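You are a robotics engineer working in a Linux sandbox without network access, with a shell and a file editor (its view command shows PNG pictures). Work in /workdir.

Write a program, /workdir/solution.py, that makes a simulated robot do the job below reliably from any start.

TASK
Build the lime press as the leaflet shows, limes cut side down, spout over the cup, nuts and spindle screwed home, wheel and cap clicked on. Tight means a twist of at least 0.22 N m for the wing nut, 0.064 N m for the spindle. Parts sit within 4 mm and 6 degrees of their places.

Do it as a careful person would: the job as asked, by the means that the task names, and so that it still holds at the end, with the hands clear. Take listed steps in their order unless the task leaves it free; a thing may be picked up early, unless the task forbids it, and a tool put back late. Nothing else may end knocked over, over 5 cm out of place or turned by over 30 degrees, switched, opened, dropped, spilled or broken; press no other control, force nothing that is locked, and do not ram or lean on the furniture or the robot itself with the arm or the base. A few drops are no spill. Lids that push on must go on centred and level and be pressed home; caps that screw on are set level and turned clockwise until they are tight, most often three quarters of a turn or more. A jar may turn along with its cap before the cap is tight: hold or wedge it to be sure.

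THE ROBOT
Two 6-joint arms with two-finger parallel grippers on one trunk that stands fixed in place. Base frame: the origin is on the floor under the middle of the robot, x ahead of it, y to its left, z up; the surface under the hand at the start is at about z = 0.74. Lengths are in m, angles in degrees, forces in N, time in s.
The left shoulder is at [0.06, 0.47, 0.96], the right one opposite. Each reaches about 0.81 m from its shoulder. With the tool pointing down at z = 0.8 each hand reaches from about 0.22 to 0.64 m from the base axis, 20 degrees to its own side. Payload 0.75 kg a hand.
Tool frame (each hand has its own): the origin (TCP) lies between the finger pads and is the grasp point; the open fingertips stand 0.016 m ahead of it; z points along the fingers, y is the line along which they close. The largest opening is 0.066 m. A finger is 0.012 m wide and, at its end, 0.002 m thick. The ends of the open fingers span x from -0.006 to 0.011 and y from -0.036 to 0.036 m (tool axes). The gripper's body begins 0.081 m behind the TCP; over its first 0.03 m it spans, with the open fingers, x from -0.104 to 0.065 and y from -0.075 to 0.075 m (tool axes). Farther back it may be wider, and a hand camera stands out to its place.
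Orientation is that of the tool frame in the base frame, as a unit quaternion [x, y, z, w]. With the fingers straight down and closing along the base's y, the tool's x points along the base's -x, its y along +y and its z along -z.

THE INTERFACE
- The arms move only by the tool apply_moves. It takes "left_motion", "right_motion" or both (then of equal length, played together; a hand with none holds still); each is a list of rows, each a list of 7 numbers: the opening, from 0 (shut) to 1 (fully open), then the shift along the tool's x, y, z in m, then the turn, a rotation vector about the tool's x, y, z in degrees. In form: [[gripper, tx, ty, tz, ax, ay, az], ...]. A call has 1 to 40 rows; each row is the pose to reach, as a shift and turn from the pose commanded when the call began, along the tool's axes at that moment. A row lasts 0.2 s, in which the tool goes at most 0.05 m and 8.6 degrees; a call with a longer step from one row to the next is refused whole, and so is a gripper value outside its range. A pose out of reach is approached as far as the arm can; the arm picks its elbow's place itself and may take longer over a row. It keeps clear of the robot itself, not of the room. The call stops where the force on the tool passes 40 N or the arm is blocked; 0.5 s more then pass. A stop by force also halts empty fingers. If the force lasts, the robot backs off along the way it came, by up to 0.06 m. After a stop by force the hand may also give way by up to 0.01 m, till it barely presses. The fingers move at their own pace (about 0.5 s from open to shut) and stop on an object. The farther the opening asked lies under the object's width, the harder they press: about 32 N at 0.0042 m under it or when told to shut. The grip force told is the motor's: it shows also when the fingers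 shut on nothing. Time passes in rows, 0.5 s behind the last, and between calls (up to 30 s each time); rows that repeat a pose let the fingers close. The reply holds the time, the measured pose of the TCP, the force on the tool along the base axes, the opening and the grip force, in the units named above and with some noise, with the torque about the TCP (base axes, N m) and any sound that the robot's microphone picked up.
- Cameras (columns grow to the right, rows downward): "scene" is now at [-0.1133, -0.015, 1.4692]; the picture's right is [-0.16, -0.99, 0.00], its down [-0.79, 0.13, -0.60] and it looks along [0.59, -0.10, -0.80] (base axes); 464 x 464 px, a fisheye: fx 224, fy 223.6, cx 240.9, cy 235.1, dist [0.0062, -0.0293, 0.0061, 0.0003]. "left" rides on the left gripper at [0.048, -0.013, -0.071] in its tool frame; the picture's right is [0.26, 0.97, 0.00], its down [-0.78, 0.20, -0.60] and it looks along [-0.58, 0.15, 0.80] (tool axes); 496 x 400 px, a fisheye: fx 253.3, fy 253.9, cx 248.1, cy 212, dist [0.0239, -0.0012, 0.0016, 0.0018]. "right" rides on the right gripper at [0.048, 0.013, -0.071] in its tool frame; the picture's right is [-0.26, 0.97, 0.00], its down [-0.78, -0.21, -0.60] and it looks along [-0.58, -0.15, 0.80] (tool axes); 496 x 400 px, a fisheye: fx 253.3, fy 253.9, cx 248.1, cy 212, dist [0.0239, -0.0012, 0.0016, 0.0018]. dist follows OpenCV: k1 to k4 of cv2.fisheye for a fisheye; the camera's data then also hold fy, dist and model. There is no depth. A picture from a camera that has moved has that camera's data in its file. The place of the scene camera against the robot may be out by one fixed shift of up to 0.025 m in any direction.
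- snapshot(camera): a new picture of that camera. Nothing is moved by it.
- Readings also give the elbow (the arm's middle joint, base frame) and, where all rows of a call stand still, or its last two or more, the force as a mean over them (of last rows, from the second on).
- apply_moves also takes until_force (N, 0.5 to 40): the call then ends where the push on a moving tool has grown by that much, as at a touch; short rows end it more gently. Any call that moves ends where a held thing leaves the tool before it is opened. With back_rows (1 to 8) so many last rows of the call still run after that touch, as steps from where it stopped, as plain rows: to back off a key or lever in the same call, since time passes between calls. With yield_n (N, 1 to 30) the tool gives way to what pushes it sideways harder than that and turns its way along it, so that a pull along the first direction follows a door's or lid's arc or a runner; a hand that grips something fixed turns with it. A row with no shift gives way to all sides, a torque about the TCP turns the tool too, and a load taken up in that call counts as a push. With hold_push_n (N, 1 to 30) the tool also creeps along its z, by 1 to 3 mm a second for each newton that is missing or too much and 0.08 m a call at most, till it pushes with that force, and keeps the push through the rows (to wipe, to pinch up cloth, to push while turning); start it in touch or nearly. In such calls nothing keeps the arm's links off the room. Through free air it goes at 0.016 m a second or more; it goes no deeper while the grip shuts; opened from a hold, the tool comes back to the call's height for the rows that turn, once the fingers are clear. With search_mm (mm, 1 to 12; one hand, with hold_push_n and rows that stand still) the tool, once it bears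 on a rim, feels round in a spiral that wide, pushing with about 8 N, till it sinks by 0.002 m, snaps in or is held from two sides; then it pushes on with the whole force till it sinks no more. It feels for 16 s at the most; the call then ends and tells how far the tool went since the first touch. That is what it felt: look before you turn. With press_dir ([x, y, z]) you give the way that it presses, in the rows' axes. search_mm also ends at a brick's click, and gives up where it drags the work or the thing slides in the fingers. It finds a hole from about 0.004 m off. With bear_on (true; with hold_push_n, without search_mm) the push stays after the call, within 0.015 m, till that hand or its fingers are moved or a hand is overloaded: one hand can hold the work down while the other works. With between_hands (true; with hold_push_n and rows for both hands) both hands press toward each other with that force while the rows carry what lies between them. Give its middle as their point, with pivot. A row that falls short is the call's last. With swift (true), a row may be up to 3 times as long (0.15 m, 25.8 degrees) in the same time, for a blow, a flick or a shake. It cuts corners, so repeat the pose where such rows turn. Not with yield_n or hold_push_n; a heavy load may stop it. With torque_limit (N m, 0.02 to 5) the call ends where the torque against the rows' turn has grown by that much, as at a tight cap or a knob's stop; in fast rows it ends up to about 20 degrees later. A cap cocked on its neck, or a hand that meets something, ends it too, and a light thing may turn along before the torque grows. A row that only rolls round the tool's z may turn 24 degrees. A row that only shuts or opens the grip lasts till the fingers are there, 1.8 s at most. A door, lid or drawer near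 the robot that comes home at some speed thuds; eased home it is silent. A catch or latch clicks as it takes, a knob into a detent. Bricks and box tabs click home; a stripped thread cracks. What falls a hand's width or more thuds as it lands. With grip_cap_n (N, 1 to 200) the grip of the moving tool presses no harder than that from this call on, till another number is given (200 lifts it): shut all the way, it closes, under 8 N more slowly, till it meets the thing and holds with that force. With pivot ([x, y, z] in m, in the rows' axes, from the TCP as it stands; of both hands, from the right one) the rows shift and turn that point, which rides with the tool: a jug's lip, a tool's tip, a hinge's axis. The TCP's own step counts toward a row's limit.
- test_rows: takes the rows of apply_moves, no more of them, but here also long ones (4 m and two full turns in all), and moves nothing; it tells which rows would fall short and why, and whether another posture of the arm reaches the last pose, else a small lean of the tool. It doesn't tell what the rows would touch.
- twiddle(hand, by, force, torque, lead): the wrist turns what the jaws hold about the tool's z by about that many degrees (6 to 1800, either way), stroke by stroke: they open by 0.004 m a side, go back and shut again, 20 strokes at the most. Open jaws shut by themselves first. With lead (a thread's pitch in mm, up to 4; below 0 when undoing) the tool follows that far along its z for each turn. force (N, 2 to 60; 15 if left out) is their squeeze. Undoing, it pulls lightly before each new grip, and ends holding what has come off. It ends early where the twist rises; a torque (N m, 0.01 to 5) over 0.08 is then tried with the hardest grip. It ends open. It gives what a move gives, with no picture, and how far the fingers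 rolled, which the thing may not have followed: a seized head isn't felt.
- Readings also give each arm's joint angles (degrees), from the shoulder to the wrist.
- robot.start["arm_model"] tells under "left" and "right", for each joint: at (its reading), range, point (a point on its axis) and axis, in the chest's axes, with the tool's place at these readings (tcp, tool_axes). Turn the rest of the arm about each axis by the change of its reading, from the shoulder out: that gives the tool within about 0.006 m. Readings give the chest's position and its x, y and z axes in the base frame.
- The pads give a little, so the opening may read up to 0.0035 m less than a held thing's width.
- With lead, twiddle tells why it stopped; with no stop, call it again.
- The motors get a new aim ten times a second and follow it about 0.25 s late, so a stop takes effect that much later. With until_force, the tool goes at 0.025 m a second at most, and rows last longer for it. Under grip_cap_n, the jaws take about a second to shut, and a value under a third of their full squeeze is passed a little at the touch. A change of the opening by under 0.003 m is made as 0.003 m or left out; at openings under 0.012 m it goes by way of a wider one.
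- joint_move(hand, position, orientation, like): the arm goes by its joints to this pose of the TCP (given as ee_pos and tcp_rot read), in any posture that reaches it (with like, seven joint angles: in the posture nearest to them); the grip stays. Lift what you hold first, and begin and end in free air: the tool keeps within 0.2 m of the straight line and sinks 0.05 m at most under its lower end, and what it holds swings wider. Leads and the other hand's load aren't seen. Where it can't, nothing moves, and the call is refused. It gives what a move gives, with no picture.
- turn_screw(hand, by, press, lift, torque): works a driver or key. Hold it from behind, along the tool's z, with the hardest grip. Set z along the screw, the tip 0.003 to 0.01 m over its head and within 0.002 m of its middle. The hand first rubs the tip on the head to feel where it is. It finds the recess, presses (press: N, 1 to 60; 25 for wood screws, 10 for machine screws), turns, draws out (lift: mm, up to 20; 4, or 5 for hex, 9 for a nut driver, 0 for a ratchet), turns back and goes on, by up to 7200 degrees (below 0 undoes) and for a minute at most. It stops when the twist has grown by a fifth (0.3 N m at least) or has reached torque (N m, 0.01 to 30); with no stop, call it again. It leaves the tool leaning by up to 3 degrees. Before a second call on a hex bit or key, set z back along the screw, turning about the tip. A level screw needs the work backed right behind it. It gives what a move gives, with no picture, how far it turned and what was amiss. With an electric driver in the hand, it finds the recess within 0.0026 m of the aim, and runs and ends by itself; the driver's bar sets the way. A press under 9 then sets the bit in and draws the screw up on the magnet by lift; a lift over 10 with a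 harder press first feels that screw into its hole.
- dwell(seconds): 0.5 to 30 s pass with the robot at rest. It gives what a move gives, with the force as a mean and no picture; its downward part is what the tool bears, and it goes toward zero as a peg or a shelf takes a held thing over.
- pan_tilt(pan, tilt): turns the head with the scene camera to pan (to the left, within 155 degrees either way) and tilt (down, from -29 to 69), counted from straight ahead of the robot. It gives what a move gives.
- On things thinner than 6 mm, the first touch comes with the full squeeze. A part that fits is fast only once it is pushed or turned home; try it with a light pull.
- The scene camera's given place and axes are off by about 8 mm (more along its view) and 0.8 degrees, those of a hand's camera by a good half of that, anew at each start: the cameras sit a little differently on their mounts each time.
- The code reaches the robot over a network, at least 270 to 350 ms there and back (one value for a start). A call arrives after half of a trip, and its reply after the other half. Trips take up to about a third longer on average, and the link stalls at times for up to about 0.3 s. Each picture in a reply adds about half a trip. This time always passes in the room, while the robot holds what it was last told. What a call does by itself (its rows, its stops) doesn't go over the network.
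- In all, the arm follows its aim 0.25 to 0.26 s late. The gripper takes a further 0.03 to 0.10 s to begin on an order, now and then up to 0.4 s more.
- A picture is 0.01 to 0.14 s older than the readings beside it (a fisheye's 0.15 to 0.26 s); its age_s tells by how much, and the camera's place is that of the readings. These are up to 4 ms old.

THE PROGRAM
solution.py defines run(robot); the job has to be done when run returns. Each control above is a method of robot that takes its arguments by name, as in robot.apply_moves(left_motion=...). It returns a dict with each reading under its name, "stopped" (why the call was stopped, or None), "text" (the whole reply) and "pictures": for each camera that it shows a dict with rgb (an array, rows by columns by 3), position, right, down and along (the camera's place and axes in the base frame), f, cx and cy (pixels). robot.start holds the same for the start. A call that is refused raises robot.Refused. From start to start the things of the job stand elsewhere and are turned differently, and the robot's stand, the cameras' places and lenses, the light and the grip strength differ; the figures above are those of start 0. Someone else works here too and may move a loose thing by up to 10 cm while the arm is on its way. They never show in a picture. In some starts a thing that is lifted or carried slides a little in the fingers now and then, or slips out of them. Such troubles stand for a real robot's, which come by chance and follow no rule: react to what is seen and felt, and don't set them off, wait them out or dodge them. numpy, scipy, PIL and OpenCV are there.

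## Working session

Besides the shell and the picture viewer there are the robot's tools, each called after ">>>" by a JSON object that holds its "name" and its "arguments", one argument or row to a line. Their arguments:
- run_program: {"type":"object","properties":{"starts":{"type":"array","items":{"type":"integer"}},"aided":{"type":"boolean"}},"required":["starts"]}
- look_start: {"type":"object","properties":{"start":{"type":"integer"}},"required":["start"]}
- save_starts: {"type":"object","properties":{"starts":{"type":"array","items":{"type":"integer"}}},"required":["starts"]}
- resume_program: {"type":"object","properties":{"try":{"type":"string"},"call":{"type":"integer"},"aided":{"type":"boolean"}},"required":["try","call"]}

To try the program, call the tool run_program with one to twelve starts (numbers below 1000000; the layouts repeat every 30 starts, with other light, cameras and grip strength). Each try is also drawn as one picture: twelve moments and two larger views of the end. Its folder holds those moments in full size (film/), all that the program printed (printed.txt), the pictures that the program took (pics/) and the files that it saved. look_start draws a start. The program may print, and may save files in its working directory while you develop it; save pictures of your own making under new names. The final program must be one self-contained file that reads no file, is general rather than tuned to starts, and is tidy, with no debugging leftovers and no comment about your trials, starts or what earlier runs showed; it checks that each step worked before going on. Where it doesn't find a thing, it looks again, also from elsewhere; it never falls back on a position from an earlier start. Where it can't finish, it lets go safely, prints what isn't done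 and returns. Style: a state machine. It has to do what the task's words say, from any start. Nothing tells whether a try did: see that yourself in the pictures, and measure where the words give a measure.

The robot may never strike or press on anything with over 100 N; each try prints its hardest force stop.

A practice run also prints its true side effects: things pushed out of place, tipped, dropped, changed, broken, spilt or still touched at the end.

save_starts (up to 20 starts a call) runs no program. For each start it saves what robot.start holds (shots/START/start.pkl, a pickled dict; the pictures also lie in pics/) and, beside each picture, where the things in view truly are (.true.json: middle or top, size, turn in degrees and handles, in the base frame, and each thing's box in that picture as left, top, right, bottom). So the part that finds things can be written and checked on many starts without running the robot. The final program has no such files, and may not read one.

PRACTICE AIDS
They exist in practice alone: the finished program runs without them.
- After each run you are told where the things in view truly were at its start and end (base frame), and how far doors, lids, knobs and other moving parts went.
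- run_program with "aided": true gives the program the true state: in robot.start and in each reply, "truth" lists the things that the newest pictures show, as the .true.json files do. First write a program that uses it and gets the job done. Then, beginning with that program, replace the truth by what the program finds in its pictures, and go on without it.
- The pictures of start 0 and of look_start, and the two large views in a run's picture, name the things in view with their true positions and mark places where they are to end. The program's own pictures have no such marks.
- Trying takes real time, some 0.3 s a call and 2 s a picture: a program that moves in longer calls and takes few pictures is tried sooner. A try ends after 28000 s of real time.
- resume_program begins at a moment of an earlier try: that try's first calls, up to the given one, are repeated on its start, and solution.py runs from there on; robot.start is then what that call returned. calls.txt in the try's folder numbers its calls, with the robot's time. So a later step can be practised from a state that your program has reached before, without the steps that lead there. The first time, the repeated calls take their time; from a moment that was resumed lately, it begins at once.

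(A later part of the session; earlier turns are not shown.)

```bash
cd /workdir && cp -r src tmp/src_044 && wc -l src/* && cat src/80_job.py
```

```text
   132 src/00_head.py
   225 src/10_arm.py
   115 src/15_shapes.py
    90 src/16_parts.py
   136 src/20_view.py
   118 src/30_calib.py
   122 src/40_fit.py
   245 src/50_find.py
   149 src/55_grasps.py
   354 src/60_plan.py
   269 src/70_cell.py
   590 src/80_job.py
  2545 total


# ---------------------------------------------------------------- the job, as a state machine

SURVEY = [(0.30, 0.40, 0.96, 0, 0, 0), (0.45, 0.43, 0.87, 35, 0, -20), (0.54, 0.40, 0.96, 0, 12, 0),
          (0.42, 0.36, 0.90, -95, 0, 0), (0.47, 0.24, 1.0, -15, 8, 0), (0.36, 0.27, 0.99, -30, -15, 20),
          (0.30, 0.12, 1.0, -20, 0, 0), (0.36, 0.04, 1.02, -50, 25, 0)]
EVERYTHING = [name for name in KINDS for _ in range(COUNTS.get(name, 1))]
AROUND = np.array([(1, 0, 0), (0, 1, 0), (-0.6, 0, 0), (0, -1, 0)]) * 0.13
HOPS = np.array([(0, 0), (0, 0), (1, 0), (-1, 0), (0, 1), (0, -1), (2, 0), (-2, 0),
                 (1, 1), (-1, -1), (1, -1), (-1, 1)]) * 0.9 * MM
MOST_TROUBLES, MOST_TRIES, MOST_NUDGES = 30, 5, 4


class Job(Cell):
    """Each state does one step, checks it and returns the next state."""

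    def __init__(self, robot):
        super().__init__(robot)
        self.views, self.leads, self.transfer, self.way = [], [], None, None
        self.lost, self.rejected, self.suspect, self.pan_in_doubt, self.sure = None, None, None, False, SURE
        self.troubles, self.nudges, self.tries, self.mishaps, self.doubts = 0, 0, Counter(), Counter(), []

    def run(self):
        state = self.survey
        while state:
            state = self.step(state)

    def step(self, state):
        try:
            return state()
        except (Failed, self.robot.Refused, ValueError, IndexError) as trouble:
            print(f"{state.__name__}: {trouble}")
            self.note(trouble, state)
        if self.troubles < MOST_TROUBLES + 4:
            return self.recover
        return self.report if state in (self.abandon, self.finish) else self.abandon

    def note(self, trouble, state):
        """Draws the lessons from a step that failed."""
        self.troubles += 5 if state == self.recover else 1
        self.pan_in_doubt = self.pan_in_doubt or bool(self.transfer and self.transfer.seat)
        if self.transfer:
            self.mishaps[self.transfer.arm, self.transfer.grasp] += 1
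        if isinstance(trouble, Lost) and not trouble.thing.seat:
            self.forget(trouble.thing)
        if isinstance(trouble, Blocked):
            trouble.arm.snags.append(trouble.arm.tool)
            self.suspect = np.array([*trouble.arm.tool[:2, 3], TABLE])
        elif state == self.choose:
            self.forget_snags()

    def forget_snags(self):
        for arm in self.arms:
            arm.snags.clear()

    def recover(self):
        """Gets the hands clear after trouble and puts down what is still held."""
        for arm in self.arms:
            if arm.grip == 0 and not self.held:
                arm.set_opening(arm.opening + 2 * TIGHT_GAP)
            if arm.tool[2, 3] < TABLE + 0.26:
                self.lift(arm, 0.03)
        if not self.held:
            return self.choose
        terrain = self.terrain()
        staging = staging_frames(self.held, self.arms, terrain.maps[0] > 0, self.area)
        self.transfer = plan_put_down(self.transfer, terrain, staging)
        return self.put_down

    def abandon(self):
        """Lowers what is still held until it bears on something and lets go of it there."""
        if self.held:
            self.bear_down(self.transfer.arm, 0.35, step=8 * MM)
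            self.let_go(self.transfer.arm, TIGHT_GAP, 0.05)
        return self.finish

    def review(self):
        """Looks whether the loose things round a place where a hand was blocked still lie where they did."""
        spot, self.suspect = self.suspect, None
        near = [thing for thing in self.loose() if length((thing.middle - spot)[:2]) < 0.2]
        views = self.look_at(spot, 0.28) if near else []
        for thing in near if views else []:
            if judge(replace(thing), views, self.besides(thing)) < SURE and self.inspect(thing) < SEEN:
                self.forget(thing)
        return self.choose

    def loose(self):
        return [thing for thing in self.things if not thing.seat and thing.name not in (*FIXTURES, "base")]

    def forget(self, thing):
        """Notes where to look for a thing that is gone: at its place, around there, and all over the table."""
        self.things.remove(thing)
        if thing.points[:, 2].min() > support_under(thing, self.things) + 0.012:
            thing.kind.reckon_with_falls()
        self.lost, self.rejected, self.sure = thing, None, SURE
        spot = thing.middle - max(self.terrain().gaps(thing.middle), 0) * Z
        self.leads = [[spot, spot], np.array([*spot[:2], TABLE]) + AROUND, self.all_over()]

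    def all_over(self):
        (x0, y0), (_, y1) = self.area
        return [np.array([x, y, TABLE]) for y in np.linspace(y0 + 0.05, y1 - 0.1, 6) for x in (x0 + 0.07, x0 + 0.28)]

    def search(self):
        """Takes new pictures of the next places where missing things may be; each time a fainter fit will do."""
        self.views, self.sure = [], max(self.sure - 0.025, DOUBTFUL + 0.01)
        for spot in self.leads.pop(0):
            self.views += self.look_at(spot, 0.22, 1, [view.frame[:3, 2] for view in self.views[-1:]])
        return self.locate

    def missing(self):
        names = list(EVERYTHING)
        for thing in self.things:
            names.remove(thing.name)
        return names

    def survey(self):
        """Looks the table over with both hand cameras and calibrates the arms by these pictures."""
        for arm in self.arms:
            arm.jump(arm.solve(parking(arm)))
        self.views = []
        for arm in self.arms:
            for x, y, z, yaw, lean, roll in SURVEY:
                if z > 0.98 > arm.tool[2, 3]:
                    self.go(arm, shifted(arm.tool, 0.08 * Z), 0.02, rest=0)
                axes = pointing_down(yaw * arm.sign * DEG, lean * DEG, roll * arm.sign * DEG)
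                self.go(arm, pose((x, y * arm.sign, z), axes), 0.03, rest=3)
                self.views.append(arm.look())
            self.go(arm, parking(arm), 0.03)
        calibrate(self.arms, self.views)
        self.area[0, 0] = table_edge(self.views)
        return self.locate

    def locate(self):
        """Finds what is missing in the latest views and takes a close look at what is doubtful."""
        if self.lost and self.views:
            self.find_again(self.lost)
        found = find(self.missing(), self.views, self.things, self.area[0, 0]) if self.views else []
        first = not self.things
        self.things += found
        if first and found:
            sideways = np.concatenate([thing.points[:, 1] for thing in found])
            self.area = np.array([[self.area[0, 0], sideways.min()], [0.76, sideways.max() + 0.17]])
            self.leads = [self.all_over()]
        for thing in found:
            if thing.score < 0.3 and thing.name not in (*FIXTURES, "base") and self.inspect(thing) < self.sure:
                self.things.remove(thing)
        for thing in self.things:
            if thing.seat and "base" in [thing.name for thing in found]:
                thing.frame = thing.seat.on(self.base)
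        return self.choose

    def find_again(self, thing):
        """Looks for a lost thing where it was last and in its seat."""
        self.lost, seat = None, self.next_seat()
        rivals = [((explore if thing.kind.small else judge)(thing, self.views, self.things), thing)]
        if seat and seat.name == thing.name and self.named("base"):
            seated = Thing(thing.name, seat.on(self.base))
            rivals.append((judge(seated, self.views, self.things), seated))
        score, best = max(rivals, key=lambda rival: rival[0])
        if score > self.sure:
            self.things.append(best)

    def next_seat(self):
        return next((seat for seat in SEATS if not any(thing.seat is seat for thing in self.things)), None)

    def barred(self):
        return any(bar.seat for bar in self.named("crossbar"))

    def choose(self):
        """Decides on the next step."""
        self.transfer = None
        if self.pan_in_doubt and not self.barred():
            for pan in self.named("pan"):
                pan.seat = None
        seat, self.pan_in_doubt = self.next_seat(), False
        if seat is None or self.troubles > MOST_TROUBLES or self.tries[seat] >= MOST_TRIES:
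            return self.finish
        for thing in self.named(seat.name) if self.named("base") else []:
            if not thing.seat and (state := self.finish_seating(thing, seat)):
                return state
        if self.suspect is not None:
            return self.review
        if self.leads and set(self.missing()) - set(FIXTURES):
            return self.search
        loose = [thing for thing in self.named(seat.name) if not thing.seat]
        if not loose or not self.named("base"):
            self.tries[seat] += 2
            self.leads = [self.all_over()]
            return self.search
        if self.nudges and seat.name in ("lime", "sleeve", "spindle"):
            return self.centre
        if seat is SEATS[0] and (state := self.clear_site()):
            return state
        return self.plan(min(loose, key=lambda thing: length(seat.offset(thing, self.base))), seat)

    def clear_site(self):
        """The next step, if one is left, of those that come before building: the base is brought within reach, and
        parts that are in its way, or that the growing press would cut off from the arms, are moved."""
        base, arms = self.base, self.arms
        for thing in self.loose():
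            settle(thing, self.things)
        if self.way is None and not np.isfinite(base_awkwardness(base.frame, arms[0])):
            self.way = plan_drag(base, self.things, arms, self.area)
        for thing in self.loose():
            later = terrain_in_turn(thing.name, base.frame if self.way is None else self.way[-1], self.things, arms)
            cut_off = self.tries[thing.name] < MOST_TRIES and not can_take(thing, arms, later)
            in_the_way = self.way is not None and swept(self.way, thing.points).any()
            if in_the_way or cut_off and can_take(thing, arms, self.terrain(thing)):
                self.tries[thing.name] += 1
                return self.plan(thing, next(seat for seat in SEATS if seat.name == thing.name), later)
        return None if self.way is None else self.drag

    def finish_seating(self, thing, seat):
        """The state that goes on with a thing that is already about in its seat, if there is one."""
        offset = seat.offset(thing, self.base)
        if length(offset[:2]) > 5 or thing.frame[2, 2] < 0.96:
            return None
        if thing.name in THREADS and -5 < offset[2] < seat.entry:
            state = self.regrip
        elif abs(offset[2]) < 4 and thing is not self.rejected:
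            state = self.check
        elif abs(offset[2]) < 3 and thing.name == "pan":
            state = self.turn_pan
        else:
            return None
        self.tries[seat] += state != self.check
        self.transfer = Transfer(self.arms[0], thing, seat)
        return state

    def plan(self, thing, seat, later=None):
        """Plans a thing's next transfer: toward its seat, or to where it can wait to be taken in a later terrain."""
        if thing.name == "pan":
            self.sight_spout(thing)
        settle(thing, self.things)
        terrain = self.terrain(thing)
        taken = (terrain.maps[0] > 0) | (self.way is not None and swept_cells(self.way))
        staging = staging_frames(thing, self.arms, taken, self.area)
        if later:
            staging = staging[within_reach(thing.name, staging, self.arms, later)]
        self.transfer = plan_transfer(thing, seat, self.base, self.arms, terrain, staging, self.mishaps, not later)
        return self.pick

    def drag(self):
        """Slides the base by its two rods to where the left arm reaches all of it from above."""
        way, self.way, base = self.way, None, self.base
        _, holds = rod_holds(way, self.arms, self.terrain(base))
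        if holds is None:
            raise Failed("the rods can't be reached")
        tools = []
        for arm, hold in zip(self.arms, holds):
            arm.grip = 0.5
            self.travel(arm, shifted(base.frame @ hold, 0.05 * Z), alone=arm is self.arms[0])
            self.track_press([arm.look()], freedom(8, 3, 0.7, 2))
            tools.append(base.frame @ hold)
        for arm, tool in zip(self.arms, tools):
            self.ease(arm, tool, (8, 0), 1.5 * MM)
            arm.shut()
        stopped = any(abs(arm.opening - 7.6 * MM) > 3 * MM for arm in self.arms)
        steps = slide(way[0], way[-1], 30) @ inverse(way[0])
        steps = np.array([steps[0]] * 4 + [*steps] + [steps[-1]] * 3)
        steps[1:-1, 2, 3] += np.minimum(0.005 * np.minimum(np.arange(1, 36), np.arange(35, 0, -1) * 2), 0.018)
        stopped = stopped or move_both(self.arms, [steps @ tool for tool in tools])
        if not stopped:
            base.frame = way[-1]
        for arm in self.arms:
            arm.set_opening(0.03)
        for arm in self.arms:
            self.lift(arm, 0.05, rest=2)
        self.track_press([self.arms[0].look()], freedom(8, 3, 0.7, 3))
        self.park(self.arms[1])
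        return self.choose

    def pick(self):
        self.grip()
        self.lift(self.transfer.arm, 0.025, 0.008)
        return self.insert if self.transfer.seat else self.put_down

    def approach(self, shift=np.zeros(3)):
        """Looks at the thing from two places and sets the open fingers about it; gives the hand's pose."""
        arm, thing, grasp = self.transfer.arm, self.transfer.thing, self.transfer.grasp
        hold, planned = self.transfer.start_turn @ grasp.tool, thing.frame
        tool = shifted(planned @ hold, shift)
        up = (Z - tool[2, 1] * tool[:3, 1]) / (1 - tool[2, 1] ** 2)
        over = (thing.points[:, 2].max() - carry(tool, FINGER_END * MM * Z)[2] + 0.01) * up
        terrain, q = self.terrain(thing), arm.solve(tool)[None]
        gap = max(np.linspace(TIGHT_GAP, FINGER_GAP, 4), key=lambda gap: min(
            gap, (terrain.room(arm, q, hand_points(opening_for(grasp, gap)))[0] + 2) * MM))
        spin, aloft, fits = (0.3, 0.08, 1) if thing.name == "pan" else (8, 0, 2)
        spreads = [freedom(8, 2, 0.5, spin), freedom(8, 4, 8, spin)][:fits]
        arm.grip, arm.snapped = 1.0, False
        self.travel(arm, self.beside(arm, shifted(tool, over), 0.015, aloft))
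        views = [arm.look()]
        if refit(thing, views, self.things, *spreads, resting=True) < SEEN:
            thing.frame = planned
        arm.grip = opening_for(grasp, gap) / FULL_OPENING
        self.go(arm, shifted(tool, over + (thing.frame - planned)[:3, 3] * [1, 1, 0]), rest=3, level_first=True)
        views.append(arm.look())
< truncated lines 313-321 >
...  self.ease(arm, tool, [over[2] / MM - 4], max(gap - 2.5 * MM - length(shift), 1 * MM), 0.004, up)
        self.ease(arm, tool, [4], 1.3 * MM, 0.004, up)
        self.touch(arm, tool)
        if length((arm.tool - tool)[:3, 3]) > (6.5 + 2 * self.mishaps[arm, grasp]) * MM:
            raise Blocked(arm, f"doesn't get round the {thing.name}")
        return tool

    def grip(self):
        arm, thing, grasp = self.transfer.arm, self.transfer.thing, self.transfer.grasp
        self.approach()
        before = arm.tool
        arm.shut(grasp.squeeze)
        if not grasp.holds(arm, 7 * MM if thing.name == "lime" else 4 * MM):
            raise Lost(thing, "isn't gripped")
        self.in_hand = inverse(before) @ thing.frame @ self.transfer.start_turn
        self.in_hand[1, 3] -= carry(self.in_hand, carry(grasp.tool, (PAD_MIDDLE * MM, 0, 0.01)))[1]
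        self.held, self.gripped, self.rejected, thing.seat = thing, self.in_hand, None, None

    def let_go(self, arm, gap, rise):
        """Opens the fingers a little and draws the hand straight up."""
        thing, self.held = self.held, None
        thing.frame = arm.tool @ self.in_hand
        arm.set_opening(min(max(arm.opening, self.transfer.grasp.width) + 2 * gap, FULL_OPENING))
        self.go(arm, shifted(arm.tool, rise * Z), 0.01, rest=3)

    def put_down(self):
        """Sets the held thing on a free place of the table."""
        arm, thing = self.transfer.arm, self.held
        spin = rotation_vector((self.transfer.grasp.tool @ self.in_hand)[:3, :3])[2]
        goal = self.transfer.goal @ pose(axes=turn(Z, spin))
        self.travel(arm, shifted(goal @ inverse(self.in_hand), 0.025 * Z))
        self.look_past_held(arm)
        tool = goal @ inverse(self.in_hand)
        self.ease(arm, tool, [6], 3 * MM, 0.005)
        self.touch(arm, shifted(tool, -1.5 * MM * Z))
        self.let_go(arm, TIGHT_GAP, 0.04)
        thing.frame = goal
        if refit(thing, [arm.look()], self.things, freedom(5, 2, 2, 12), resting=True) < SEEN:
            raise Lost(thing)
        return self.choose

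    def aim_at_seat(self, views, spread):
        """The frame that the held thing is to get, by fresh fits of the press and of the part it goes into."""
        seat = self.transfer.seat
        self.track_press(views, spread)
        goal = seat.on(self.base) @ self.transfer.end_turn
        for guide in self.named(seat.guide):
            home, top = guide.seat.on(self.base), guide.kind.corners[:, 2].max() * Z
            start = guide.frame = pose(carry(guide.frame, top), swung(guide.frame[:3, :3], home[:3, 2])) @ pose(-top)
            if refit(guide, views, self.besides(self.held), freedom(1.5, 0.7, 0.3, 0.3)) < SURE:
                guide.frame = start
            goal[:2, 3] += (carry(guide.frame, top) - carry(home, top))[:2]
        return goal

    def insert(self):
        """Brings the held thing over its seat, lines it up by sight and lowers it in."""
        arm, thing, seat = self.transfer.arm, self.held, self.transfer.seat

        def tool(height, shift=np.zeros(3)):
            return goal @ pose(height * MM * Z) @ inverse(self.in_hand) @ pose(shift)

        self.tries[seat] += 1
        goal = seat.on(self.base) @ self.transfer.end_turn
        self.travel(arm, self.beside(arm, tool(seat.entry + 10), 0.018))
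        views = [self.look_past_held(arm)]
        goal = self.aim_at_seat(views, freedom(8, 4, 0.7, 2))
        probe = max(seat.release, seat.entry - 5)
        for count, hop in enumerate(HOPS):
            shift = np.array([*hop, 0])
            self.go(arm, tool(seat.entry + 9), 0.008, rest=3, level_first=count == 0)
            views = [views[0], self.look_past_held(arm)]
            goal = self.aim_at_seat(views, freedom(1.5, 1.5, 0.4, 0.5))
            self.ease(arm, tool(seat.entry, shift), (5.5, 2.5), seat.play * 0.55 * MM)
            home = tool(seat.release - 1, shift)
            self.touch(arm, tool(probe - 1, shift))
            if self.height_over(goal, arm) < (seat.entry + probe) / 2 * MM or arm.snapped:
                break
        else:
            raise Failed(f"the {thing.name} doesn't go in")
        if thing.name in THREADS:
            self.bear_down(arm, probe * MM)
            askew = self.in_hand @ GRASPS[thing.name][0].tool
            in_line = length(askew[:3, 3]) < 3.5 * MM and angle_between(askew[:3, 2], Z) < 6 * DEG
            return self.screw if in_line else self.regrip
        if probe > seat.release:
            self.work_down(arm, home)
        if thing.name in PUSH_FITS:
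            return self.click
        self.let_go(arm, RELEASE_GAP if thing.name == "lime" else TIGHT_GAP, (seat.entry - seat.release + 25) * MM)
        return self.check

    def height_over(self, goal, arm):
        """How high the held thing is over a frame, counting what it has given way in the fingers on the way down."""
        thing, was, score = self.held, self.in_hand, self.held.score
        self.look_past_held(arm)
        if thing.score < min(0.55 * score, SEEN):
            raise Failed(f"the {thing.name} has shifted in the fingers")
        feet = thing.kind.corners[thing.kind.corners[:, 2] < 1.5 * MM]
        before, after = inverse(goal) @ arm.tool @ np.array([was, self.in_hand])
        return before[2, 3] + max((carry(after, feet) - carry(before, feet))[:, 2].max() - 1 * MM, 0)

    def turn_pan(self):
        """Takes the seated pan by its spout and swings that over the cup."""
        arm, pan, seat = self.transfer.arm, self.transfer.thing, self.transfer.seat
        costs, _ = grasp_costs(arm, "spout", slide(pan.frame, seat.on(self.base), 3), self.terrain(pan))
        self.transfer.grasp = GRASPS["spout"][costs.max(0).argmin()]
        self.grip()
        tools = slide(pan.frame, pose(pan.frame[:3, 3], self.base.frame[:3, :3]), 15) @ inverse(self.in_hand)
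        self.move(arm, arm.solve(tools), rest=2, free=False)
        self.let_go(arm, TIGHT_GAP, 0.05)
        return self.check

    def centre(self):
        """Looks whether the ring or the plate, which lie loose, has crept off the press's axis. Under the crossbar
        only the ring can be reached, and it takes the plate along."""
        arm, self.nudges = self.arms[0], self.nudges - 1
        views = self.look_at(carry(self.base.frame, 0.12 * Z), 0.16)
        self.track_press(views, freedom(3, 2, 0.5, 1))
        ways = {}
        for thing in [thing for name in NUDGES for thing in self.named(name) if thing.seat]:
            before = thing.frame
            if refit(thing, views, self.things, freedom(4, 1, 0.5, 0.3), resting=True) < SURE:
                thing.frame = before
            ways[thing] = (thing.seat.on(self.base) - thing.frame)[:3, 3] * [1, 1, 0]
        least = 1.6 * MM
        if self.barred() and length(ways.popitem()[1]) > 2.6 * MM:
            least = 1 * MM
        for thing, way in ways.items():
            hold, goal = NUDGES[thing.name], shifted(thing.frame, way)
            costs, turns = grasp_costs(arm, hold, goal[None], self.terrain(thing), FINGER_GAP, along=unit(way))
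            best = costs[0].argmin()
            if length(way) > least and np.isfinite(costs[0, best]):
                self.transfer = Transfer(arm, thing, thing.seat, GRASPS[hold][best], symmetries(hold)[turns[0, best]])
                return self.nudge
        self.nudges = 0
        return self.choose

    def nudge(self):
        """Pushes a loose part onto the axis by closing the fingers, without a squeeze, where it should be."""
        arm, thing, seat, grasp = self.transfer.arm, self.transfer.thing, self.transfer.seat, self.transfer.grasp
        tool = self.approach((seat.on(self.base) - thing.frame)[:3, 3] * [1, 1, 0])
        self.ease(arm, tool, [0], 0.7 * MM)
        for gap in (0.5 * MM, FINGER_GAP):
            arm.set_opening(opening_for(grasp, gap))
        self.lift(arm, 0.025)
        thing.frame[:2, 3] = seat.on(self.base)[:2, 3]
        return self.choose

    def click(self):
        """Pushes the held wheel or cap onto the spindle's pin until it snaps on."""
        arm, thing, seat = self.transfer.arm, self.held, self.transfer.seat
        self.bear_down(arm, 5 * MM, PUSH_FITS[thing.name], 3 * MM)
        arm.relax()
        if not arm.snapped:
            thing.frame = seat.on(self.base) @ pose(2 * MM * Z)
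            score = refit(thing, [arm.look()], self.things, freedom(2, 4, 3, 1))
            if score < SURE or seat.offset(thing, self.base)[2] > 5:
                raise Failed(f"the {thing.name} doesn't go on")
            self.in_hand = inverse(arm.tool) @ thing.frame
        self.let_go(arm, TIGHT_GAP, 0.035)
        return self.check if arm.snapped else self.press

    def press(self):
        """Presses with the fingertips on a wheel or cap that the grip was too weak to push home."""
        arm, thing = self.transfer.arm, self.transfer.thing
        refit(thing, [arm.look()], self.things, freedom(2, 4, 2, 1))
        top = np.array([*thing.middle[:2], thing.points[:, 2].max()])
        tool = pose(top, swung(arm.tool[:3, :3], -Z)) @ pose(np.array([-PAD_MIDDLE, 0, -FINGER_END]) * MM)
        arm.set_opening(13 * MM if thing.name == "wheel" else 0)
        self.ease(arm, tool, (14, 3), 0.7 * MM)
        self.bear_down(arm, 0.012, 34, 3 * MM)
        arm.relax()
        self.go(arm, shifted(arm.tool, 0.025 * Z))
        return self.check

    def regrip(self):
        """Takes hold, along its axis, of a part that stands in its thread."""
        arm, thing, seat = self.transfer.arm, self.transfer.thing, self.transfer.seat
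        if self.held:
            self.let_go(arm, FINGER_GAP, 0.045)
        grasp, turns = GRASPS[thing.name][0], symmetries(thing.name)
        thing.frame[:3, :3] = swung(thing.frame[:3, :3], Z)
        rolls = arm.solve(thing.frame @ turns @ grasp.tool)[:, 5]
        self.transfer = Transfer(arm, thing, seat, grasp, turns[np.abs(rolls + 80 * DEG).argmin()])
        self.grip()
        return self.screw

    def screw(self):
        """Turns a nut or the spindle down its thread, stroke by stroke, until the twist tells that it is tight."""
        arm, thing, grasp = self.transfer.arm, self.transfer.thing, self.transfer.grasp
        thread, self.held, twists = THREADS[thing.name], None, 0
        for count in range(thread.strokes):
            resisted = self.stroke(max(thread.sweep / 2 - arm.wanted[5], 0), 14 * DEG, thread.tight)
            if not grasp.holds(arm, 4 * MM):
                raise Lost(thing, "isn't gripped")
            if count == 0:
                thing.frame = arm.tool @ self.in_hand
            arm.grip = thread.opening / FULL_OPENING
            arm.roll(-np.pi * (arm.wanted[5] > 60 * DEG) if resisted else -thread.sweep, 23 * DEG)
            if resisted or count % 3 == 0:
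                self.follow_thread(arm, thing, grasp)
            if resisted and self.stroke(70 * DEG, 2 * DEG, 1.5 * thread.tight):
                twists += 1
                if grasp.holds(arm, 1.4 * MM * twists):
                    arm.set_opening(thread.opening)
                    self.lift(arm, 0.03, rest=3)
                    return self.check
        raise Failed(f"the {thing.name} doesn't get tight")

    def stroke(self, angle, step, torque):
        """Shuts the fingers and turns a threaded part; tells whether the twist has grown by a torque."""
        arm, thing = self.transfer.arm, self.transfer.thing
        lead, start, arm.grip = THREADS[thing.name].pitch / (2 * np.pi), arm.motor[5], 0
        stopped = arm.roll(angle, step, lead * angle, torque_limit=torque)
        turned = arm.motor[5] - start
        thing.frame = thing.frame @ pose(-lead * turned * Z, turn(Z, -turned))
        return bool(stopped)

    def follow_thread(self, arm, thing, grasp):
        """Looks how far a threaded part has got and sets the open fingers about it anew."""
        self.regain_aim(arm)
        views = [arm.look()]
        self.track_press(views, freedom(2, 1.5, 0.4, 0.5))
        thing.frame[:2, 3] = self.transfer.seat.on(self.base)[:2, 3]
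        reckoned = thing.frame
        if refit(thing, views, self.things, freedom(1, 2, 0.5, 12), freedom(1, 6, 0.5, 20), resting=True) < SEEN:
            thing.frame = reckoned
        tools = thing.frame @ symmetries(thing.name) @ grasp.tool
        tool = tools[(tools[:, :3, 0] @ arm.tool[:3, 0]).argmax()]
        for _ in range(3):
            self.go(arm, pose(tool[:3, 3], swung(tool[:3, :3], -Z)), 0.002, rest=1)
            if length((arm.tool - tool)[:3, 3]) < 1.6 * MM:
                break
        arm.relax()

    def check(self):
        """Looks whether the thing sits in its seat."""
        arm, thing, seat = self.transfer.arm, self.transfer.thing, self.transfer.seat
        if thing.name == "pan":
            views = self.sight_spout(thing)
        elif self.transfer.grasp is None:
            views = self.look_at(thing.middle, 0.16)
        else:
            arm.set_opening(FULL_OPENING)
            views = [arm.look()]
            self.travel(arm, self.beside(arm, arm.tool, 0.005))
            views.append(arm.look())
        self.track_press(views, freedom(3, 2, 0.5, 1))
        goal = seat.on(self.base) @ self.transfer.end_turn
        if thing.name in THREADS:
            goal[:3, :3] = swung(thing.frame[:3, :3], goal[:3, 2])
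        spin, lift = 13 if thing.name == "nut" else 1, 1.2 if thing.name == "lime" else 6
        spreads = freedom(2, 1.2, 0.7, spin), freedom(5, lift, 6, 3)
        start = thing.frame = thing.frame if thing.name == "pan" else goal
        if refit(thing, views, self.things, *spreads, resting=True) < SEEN:
            thing.frame = start
            if refit(thing, self.look_at(thing.middle, 0.16), self.things, *spreads, resting=True) < SEEN:
                raise Lost(thing)
        off = inverse(goal) @ thing.frame
        miss = length(off[:3, 3] * {"lime": (0.8, 0.8, 0), "plate": (0.55, 0.55, 1)}.get(thing.name, 1)) / (3 * MM)
        miss = max(miss, length(rotation_vector(off[:3, :3]) * [1, 1, thing.name != "nut"]) / (4 * DEG))
        if thing.name in PUSH_FITS:
            miss = 0 if arm.snapped else max(miss, 1)
        if miss < 1 or miss < 2 and self.tries[seat] > 2:
            thing.seat, self.pan_in_doubt = seat, thing.name in ("sieve", "plate")
            self.forget_snags()
            self.nudges = MOST_NUDGES if thing.name in ("sieve", "plate", "nut") else self.nudges
            self.doubts += [f"the {thing.name} may not be quite home"] * bool(miss >= 1)
        else:
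            self.rejected = thing
        return self.choose

    def finish(self):
        for arm in self.arms:
            self.park(arm)
        return self.report

    def report(self):
        undone = [seat.name for seat in SEATS if not any(thing.seat is seat for thing in self.things)]
        print(*([f"not done: {', '.join(undone)}"] if undone else ["the press is built"]), *self.doubts, sep="; ")


def run(robot):
    Job(robot).run()
```

```bash
cd /workdir && sed -n 305,325p src/80_job.py && cat src/55_grasps.py src/16_parts.py
```

```text
            tool = tool if grasp.width > 36 * MM else levelled(thing) @ hold
            tool = shifted(tool, max(abs(tool[2, 1]) * arm.opening / 2 - 5 * MM, -1.2 * MM) * Z)
        self.ease(arm, tool, [over[2] / MM - 4], max(gap - 2.5 * MM - length(shift), 1 * MM), 0.004, up)
        self.ease(arm, tool, [4], 1.3 * MM, 0.004, up)
        self.touch(arm, tool)
        if length((arm.tool - tool)[:3, 3]) > (6.5 + 2 * self.mishaps[arm, grasp]) * MM:
            raise Blocked(arm, f"doesn't get round the {thing.name}")
        return tool

    def grip(self):
        arm, thing, grasp = self.transfer.arm, self.transfer.thing, self.transfer.grasp
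        self.approach()
        before = arm.tool
        arm.shut(grasp.squeeze)
        if not grasp.holds(arm, 7 * MM if thing.name == "lime" else 4 * MM):
            raise Lost(thing, "isn't gripped")
        self.in_hand = inverse(before) @ thing.frame @ self.transfer.start_turn
        self.in_hand[1, 3] -= carry(self.in_hand, carry(grasp.tool, (PAD_MIDDLE * MM, 0, 0.01)))[1]
        self.held, self.gripped, self.rejected, thing.seat = thing, self.in_hand, None, None

    def let_go(self, arm, gap, rise):


# ---------------------------------------------------------------- grasps and seats

PAD_MIDDLE, FINGER_END = 3.2, 16
SLIGHT = (0, -10, 10, -20, 20, -30, 30, -40, 40, 50)
SIDEWAYS = tuple(sign * lean for lean in (46, 55, 70, 90, 110, 125, 134, 140) for sign in (-1, 1))
ALL_ROUND = (0, -15, 15, -30, 30, -40, 40, *SIDEWAYS)


@dataclass(eq=False)
class Grasp:
    """The tool's pose in a part's frame, the width between the pads, the cost of using the grasp at all, the cost
    of seating the part with it, and the most force that the fingers may use."""
    tool: np.ndarray
    width: float
    cost: float
    seating: float
    squeeze: float = FULL_SQUEEZE

    def holds(self, arm, within):
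        """Whether an arm's shut fingers stand about as far apart as they should."""
        return abs(arm.opening + 1.5 * MM - self.width) < within and arm.opening > 0.5 * MM


def pinches(at, width, depth, leans, seating=30, yaws=(0,), cost=0.0, roll=0, pad=PAD_MIDDLE):
    """Grasps about a point of a part (mm), the fingertips a depth beyond it; the part can be seated with those
    that lean no more than the given angle."""
    return [Grasp(pose(axes=turn(Z, yaw * DEG))
                  @ pose(np.array(at) * MM, turn(Y, roll * DEG) @ turn(Z, np.sign(roll) * np.pi / 2)
                         @ pointing_down(0, lean * DEG))
                  @ pose(np.array([-pad, 0, depth - FINGER_END]) * MM),
                  width * MM, cost, (lean / 25) ** 2 if abs(lean) <= seating else np.inf)
            for lean in leans for yaw in yaws]


def wall_pinches(radius, height, width, depth, yaws):
    return [grasp for side in (1, -1) for grasp in pinches(
        (0, side * radius, height), width, depth, SLIGHT, yaws=[yaw - side * 90 for yaw in yaws])]


def end_pinches(height, depth, leans, over_axis=0.0):
    """Grasps of a lying part by its two end faces."""
    flip = pose((PAD_MIDDLE * MM, 0, 0), turn(Z, np.pi)) @ pose((-PAD_MIDDLE * MM, 0, 0))
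    grasps = pinches((over_axis, 0, height / 2), height, depth, leans, -1, cost=1 + over_axis / 2, roll=90)
    return grasps + [Grasp(grasp.tool @ flip, grasp.width, grasp.cost, np.inf) for grasp in grasps]


def skew_pinches(at, width, depth, skew):
    """Grasps of a lying part that are turned to either side of square."""
    frames = [pose(np.array(at) * [1, side, 1] * MM, turn(X, side * skew * DEG)) for side in (1, -1)]
    square = pinches((0, 0, 0), width, depth, [lean for lean in ALL_ROUND if 30 < abs(abs(lean) - 90) < 55])
    return [Grasp(frame @ grasp.tool, width * MM, 3, np.inf) for frame in frames for grasp in square]


def gently(squeeze, grasps):
    return [replace(grasp, squeeze=squeeze) for grasp in grasps]


GRASPS = {
    "cup": pinches((0, 0, 32), 50.5, 6, ALL_ROUND),
    "strainer": pinches((0, 0, 18), 55, 5.5, SLIGHT),
    "pan": wall_pinches(74.5, 22, 2.7, 8, range(40, 321, 20)),
    "ring": wall_pinches(57.5, 41, 3.5, 10, [0]),
    "sieve": pinches((0, 0, 16), 11, 8, SLIGHT),
    "lime": gently(20, pinches((0, 0, 7), 44, 3, (0, -12, 12, -25, 25, -38, 38, 50))),
    "plate": pinches((0, 0, 27), 23, 9, SLIGHT),
    "sleeve": (pinches((0, 0, 39), 17.8, 8, SLIGHT, 10) + pinches((0, 0, 36), 17.8, 4, ALL_ROUND[5:], -1)
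               + pinches((0, 0, 14), 17.8, 4, SIDEWAYS, -1) + end_pinches(50, 6, (0, -20, 20, -40, 40, -50, 50))),
    "crossbar": pinches((0, 0, 9), 30, 6, SLIGHT, 10, [90]),
    "washer": pinches((0, 0, 1.5), 21.2, 1.5, SLIGHT[:7], 10),
    "nut": (pinches((0, 0, 6.5), 16.9, 4.5, SLIGHT[:7], 0, [90], pad=1)
            + gently(16, pinches((0, 0, 16), 39, 7.3, ALL_ROUND, -1)
                     + pinches((0, 0, 16), 39, 4.5, ALL_ROUND[5:], -1, cost=4)
                     + skew_pinches((0, 0.85, 12.5), 38, 7.3, 20) + skew_pinches((0, 3.7, 11.45), 33.6, 7.3, 45))
            + end_pinches(11.3, 5, (0, -20, 20)) + end_pinches(11.3, 3, (-35, 35, -45, 45, -50, 50), 5.5)),
    "spindle": (pinches((0, 0, 55), 28, 4, [0], pad=1) + pinches((0, 0, 53.5), 28, 10, ALL_ROUND[3:], 50)
                + [grasp for height, width, depth, cost in ((76, 9.2, 9, 1), (76, 9.2, 5, 3.5), (30, 13.8, 8, 1),
                                                            (30, 13.8, 5, 2.5), (12, 13.8, 4, 3))
                   for grasp in pinches((0, 0, height), width, depth, SIDEWAYS, -1, cost=cost)]),
    "wheel": pinches((0, 0, 8), 55.8, 5, SLIGHT, 10),
    "cap": pinches((0, 0, 9), 18, 5, ALL_ROUND, 10) + pinches((0, 0, 17.5), 18, 7, (-50, 50, 58), 0, (0, 5, 10), 2),
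}


def is_free(grasp, kind):
    """Whether nothing of a part but the place that is gripped comes against the fingers."""
    x, y, z = carry(inverse(grasp.tool), kind.points).T / MM
    back = FINGER_END - z
    beside = (back > 0) & (x > -1.3 - 0.38 * back) & (x < 9 + 0.27 * back) & (np.abs(y) < grasp.width / MM / 2 + 25)
    return (np.abs(y) - 0.1 * back)[beside].max() < grasp.width / MM / 2 + 1.2


GRASPS = {name: [grasp for grasp in grasps if is_free(grasp, KINDS[name])] for name, grasps in GRASPS.items()}
GRASPS["spout"] = pinches((92, 0, 19), 27.4, 5, SLIGHT, yaws=(0, 180))
GRASPS["rim"] = wall_pinches(57.5, 46, 3.5, 4, [0])
NUDGES = {"ring": "rim", "plate": "plate"}


def symmetries(name):
    """The turns of a part's frame that leave the part as it is."""
    count = {"base": 1, "pan": 1, "spout": 1, "crossbar": 2, "nut": 2}.get(name, 24)
    return pose(axes=turn(Z, np.arange(count) * 2 * np.pi / count))


@dataclass(eq=False)
class Seat:
    """Where a part belongs (mm, in the base's frame), how far above that it begins to go in, its play there, how
    far above its place it is let go, and the part that it goes into, if that isn't the base."""
    name: str
    place: tuple
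    entry: float
    play: float
    release: float = 0
    guide: str = None

    def on(self, base):
        return base.frame @ pose(np.array(self.place) * MM)

    def offset(self, thing, base):
        """Where a thing is, in mm from its place."""
        return (inverse(self.on(base)) @ thing.frame)[:3, 3] / MM


@dataclass
class Thread:
    """The pitch of a threaded part, the twist that it is tightened to, the turn of a stroke, the most strokes that it
    can take, and how wide the fingers open to go back."""
    pitch: float
    tight: float
    sweep: float
    strokes: int
    opening: float


THREADS = {"nut": Thread(1.25 * MM, 0.22, 180 * DEG, 22, 50 * MM),
           "spindle": Thread(4 * MM, 0.11, 280 * DEG, 12, 42 * MM)}
PUSH_FITS = {"wheel": 30, "cap": 19}
POSTS = (-POST_SPAN, POST_SPAN)
SEATS = [Seat("cup", (CUP_AHEAD, 0, 15), 4, 1.5), Seat("strainer", (CUP_AHEAD, 0, 44), 11, 2, guide="cup"),
         Seat("pan", (0, 0, 66), 6, 1.2), Seat("ring", (0, 0, 76), 7, 1.6, guide="pan"),
         Seat("sieve", (0, 0, 76), 50, 1.8, guide="ring"),
         *[Seat("lime", turn(Z, yaw * DEG) @ (30, 0, 80), 8, 2, 2, "ring") for yaw in (0, 120, 240)],
         Seat("plate", (0, 0, 105.6), 20.4, 1.8, guide="ring"),
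         *[Seat("sleeve", (0, y, 112), 83, 0.8) for y in POSTS], Seat("crossbar", (0, 0, 162), 33, 0.9),
         *[Seat("washer", (0, y, 178), 17, 0.8, 2) for y in POSTS],
         *[Seat("nut", (0, y, 181), 14, 0.8, 10) for y in POSTS],
         Seat("spindle", (0, 0, 148.3), 33.7, 1.2, 28, "crossbar"),
         Seat("wheel", (0, 0, 209.8), 26.5, 0.8, guide="crossbar"), Seat("cap", (0, 0, 227.3), 9.3, 0.8, guide="wheel")]


# ---------------------------------------------------------------- the parts, in mm, each as it stands when built in

POST_SPAN, CUP_AHEAD = 93.8, 111.5
WING = [(8.0, 1.5), (17.9, 8.2), (19.6, 16.9), (15.7, 23.0), (11.1, 21.0), (8.0, 12.0)]
FLAT = np.array([[0, 0, 1.0], [1, 0, 0], [0, 1, 0]])

BASE_OUTLINE = [(-65.6, -112.4), (35, -112.4), (149.6, -39.4), (149.6, 39.4), (35, 112.4), (-65.6, 112.4)]
DOME = [(22.4 * abs(np.cos(a)) ** 0.92, 25.6 * np.sin(a) ** 0.92) for a in np.linspace(0, np.pi / 2, 12)]
SPOUT = [block((75, 103), ys, zs) for ys, zs in (((-13.7, 13.7), (7, 10)), ((-13.7, -11.6), (10, 23)),
                                                 ((11.6, 13.7), (10, 23)))]
STUDS = [lathe([(2.4, 10), (2.4, 15.5), (0, 15.5)], turn(Z, yaw * DEG) @ (63.3, 0, 0)) for yaw in range(30, 360, 60)]


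class Kind(Shape):
    """A kind of thing: its colour, the height of its plainest outline, the sweep of turns in which it looks
    different when upright, and the tilts at which it may also lie, as it comes or after a fall."""

    def __init__(self, colour, level, sweep, *lofts, rests=(), falls=(), spacing=2.5):
        super().__init__(*lofts, spacing=spacing * MM)
        self.colour, self.level, self.sweep, self.small = colour, level * MM, sweep * DEG, self.radius < 0.05
        self.rests, self.falls = ([turn(Y, tilt * DEG) for tilt in tilts] for tilts in ((0, *rests), falls))
        self.fallen = False

    def reckon_with_falls(self):
        self.rests, self.falls, self.fallen = self.rests + self.falls, [], True

    def resting(self, axes, place, support=TABLE):
        """The frame with these axes that lies on a level support, its middle over a place."""
        middle = axes @ self.middle
        return pose((*(place[:2] - middle[:2]), support - (self.corners @ axes[2]).min()), axes)


KINDS = {
    "base": Kind("green", 16, 360, slab(rounded(BASE_OUTLINE, 25), 5, 12.3),
                 lathe([(0, 15), (46.8, 15), (46.8, 72), (41, 72), (41, 66), (0, 66)]),
                 tube(24.5, 29, 15, 19, (CUP_AHEAD, 0, 0)), block((0, 5), (0, 5), (0, 5)),
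                 *[lathe([(0, 15), (8.65, 15), (8.65, 112), (3.75, 112), (3.75, 195), (0, 195)], (0, y, 0))
                   for y in (-POST_SPAN, POST_SPAN)], spacing=3),
    "leaflet": Kind("paper", 8, 70, slab([(0, 0), (195, 0), (135, 265), (1, 4)], -210, 210, turn(X, np.pi / 2)),
                    spacing=5),
    "rack": Kind("wood", 8, 360, block((-55, 55), (-140, 140), (0, 8)), tube(7.5, 15.5, 8, 40, (24, 110, 0)),
                 *[lathe([(0, 8), (3.2, 8), (3.2, 22), (0, 22)], (25, y, 0)) for y in (0, 50)],
                 *[block((-46, -6), (y - 4, y + 4), (8, 16)) for y in (-18, -60)], spacing=3),
    "board": Kind("white", 8, 180, block((-38, 38), (-95, 95), (0, 8)), spacing=3),
    "pan": Kind("steel", 28, 0, lathe([(0, 0), (40, 0), (40, 7), (75.8, 7), (75.8, 9.8), (0, 9.8)]),
                open_tube(73.1, 75.8, 9.8, 28, 9.1), *SPOUT, *STUDS, spacing=3),
    "ring": Kind("steel", 50, 0, tube(55.8, 59.2, 0, 50), spacing=3),
    "plate": Kind("green", 4, 0, lathe([(0, 0), (53.6, 0), (53.6, 5.5), (15.7, 5.8), (11.8, 12), (11.3, 39), (0, 39)])),
    "sieve": Kind("brass", 4, 0, lathe([(0, 0), (53.8, 0), (53.8, 3.5), (5.5, 3.5), (5.5, 24), (0, 24)])),
    "crossbar": Kind("green", 16, 180, block((-15, 15), (-110, 110), (0, 16)), tube(7.6, 14.1, 16, 19.7),
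                     *[tube(4.69, 4.7, 16, 16.01, (0, y, 0)) for y in (-POST_SPAN, POST_SPAN)]),
    "lime": Kind("lime", 8, 0, lathe([(0, 0), *DOME]), spacing=2),
    "wheel": Kind("black", 16, 0, tube(20.9, 27.9, 1, 14.5), tube(5.4, 11, 0, 16), spacing=2),
    "strainer": Kind("black", 28, 0, lathe([(15, 0), (16, 0), (21, 11), (27.5, 11), (27.5, 23), (26, 23),
                                            (26, 12.3), (20.2, 12.3), (15, 0)]), spacing=2),
    "cup": Kind("steel", 40, 0, lathe([(0, 0), (22.8, 0), (25.8, 40), (24.8, 40), (21.8, 1.5), (0, 1.5)]),
                falls=[86, 180], spacing=2),
    "cap": Kind("red", 16, 0, lathe([(5.2, 0), (9, 0), (9, 13.5), (5, 18), (0, 18)]), falls=[90, 180], spacing=1),
    "sleeve": Kind("brass", 50, 0, tube(4.4, 8.9, 0, 50), rests=[90], spacing=1.5),
    "washer": Kind("steel", 16, 0, tube(4.4, 10.6, 0, 3), spacing=1),
    "spindle": Kind("steel", 16, 0, lathe([(0, 0), (3.6, 0), (6.9, 3.7), (6.9, 46), (13.8, 46), (13.8, 61.4),
                                           (4.8, 61.4), (4.8, 88), (0, 88)]), rests=[85], spacing=1.5),
    "nut": Kind("steel", 16, 180, tube(4.3, 8.45, 0, 11.3), slab(WING, -1.7, 1.7, FLAT),
                slab(WING, -1.7, 1.7, turn(Z, np.pi) @ FLAT), rests=[90], spacing=1),
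}
COUNTS = {"lime": 3, "sleeve": 2, "washer": 2, "nut": 2}
FIXTURES = ("leaflet", "rack", "board")
SUPPORTS = {"rack": (8, 16), "board": (8,), "base": (15,)}


@dataclass(eq=False)
class Thing:
    name: str
    frame: np.ndarray
    score: float = 0.0
    seat: object = None

    @property
    def kind(self):
        return KINDS[self.name]

    @property
    def middle(self):
        return carry(self.frame, self.kind.middle)

    @property
    def points(self):
        return carry(self.frame, self.kind.points)
```

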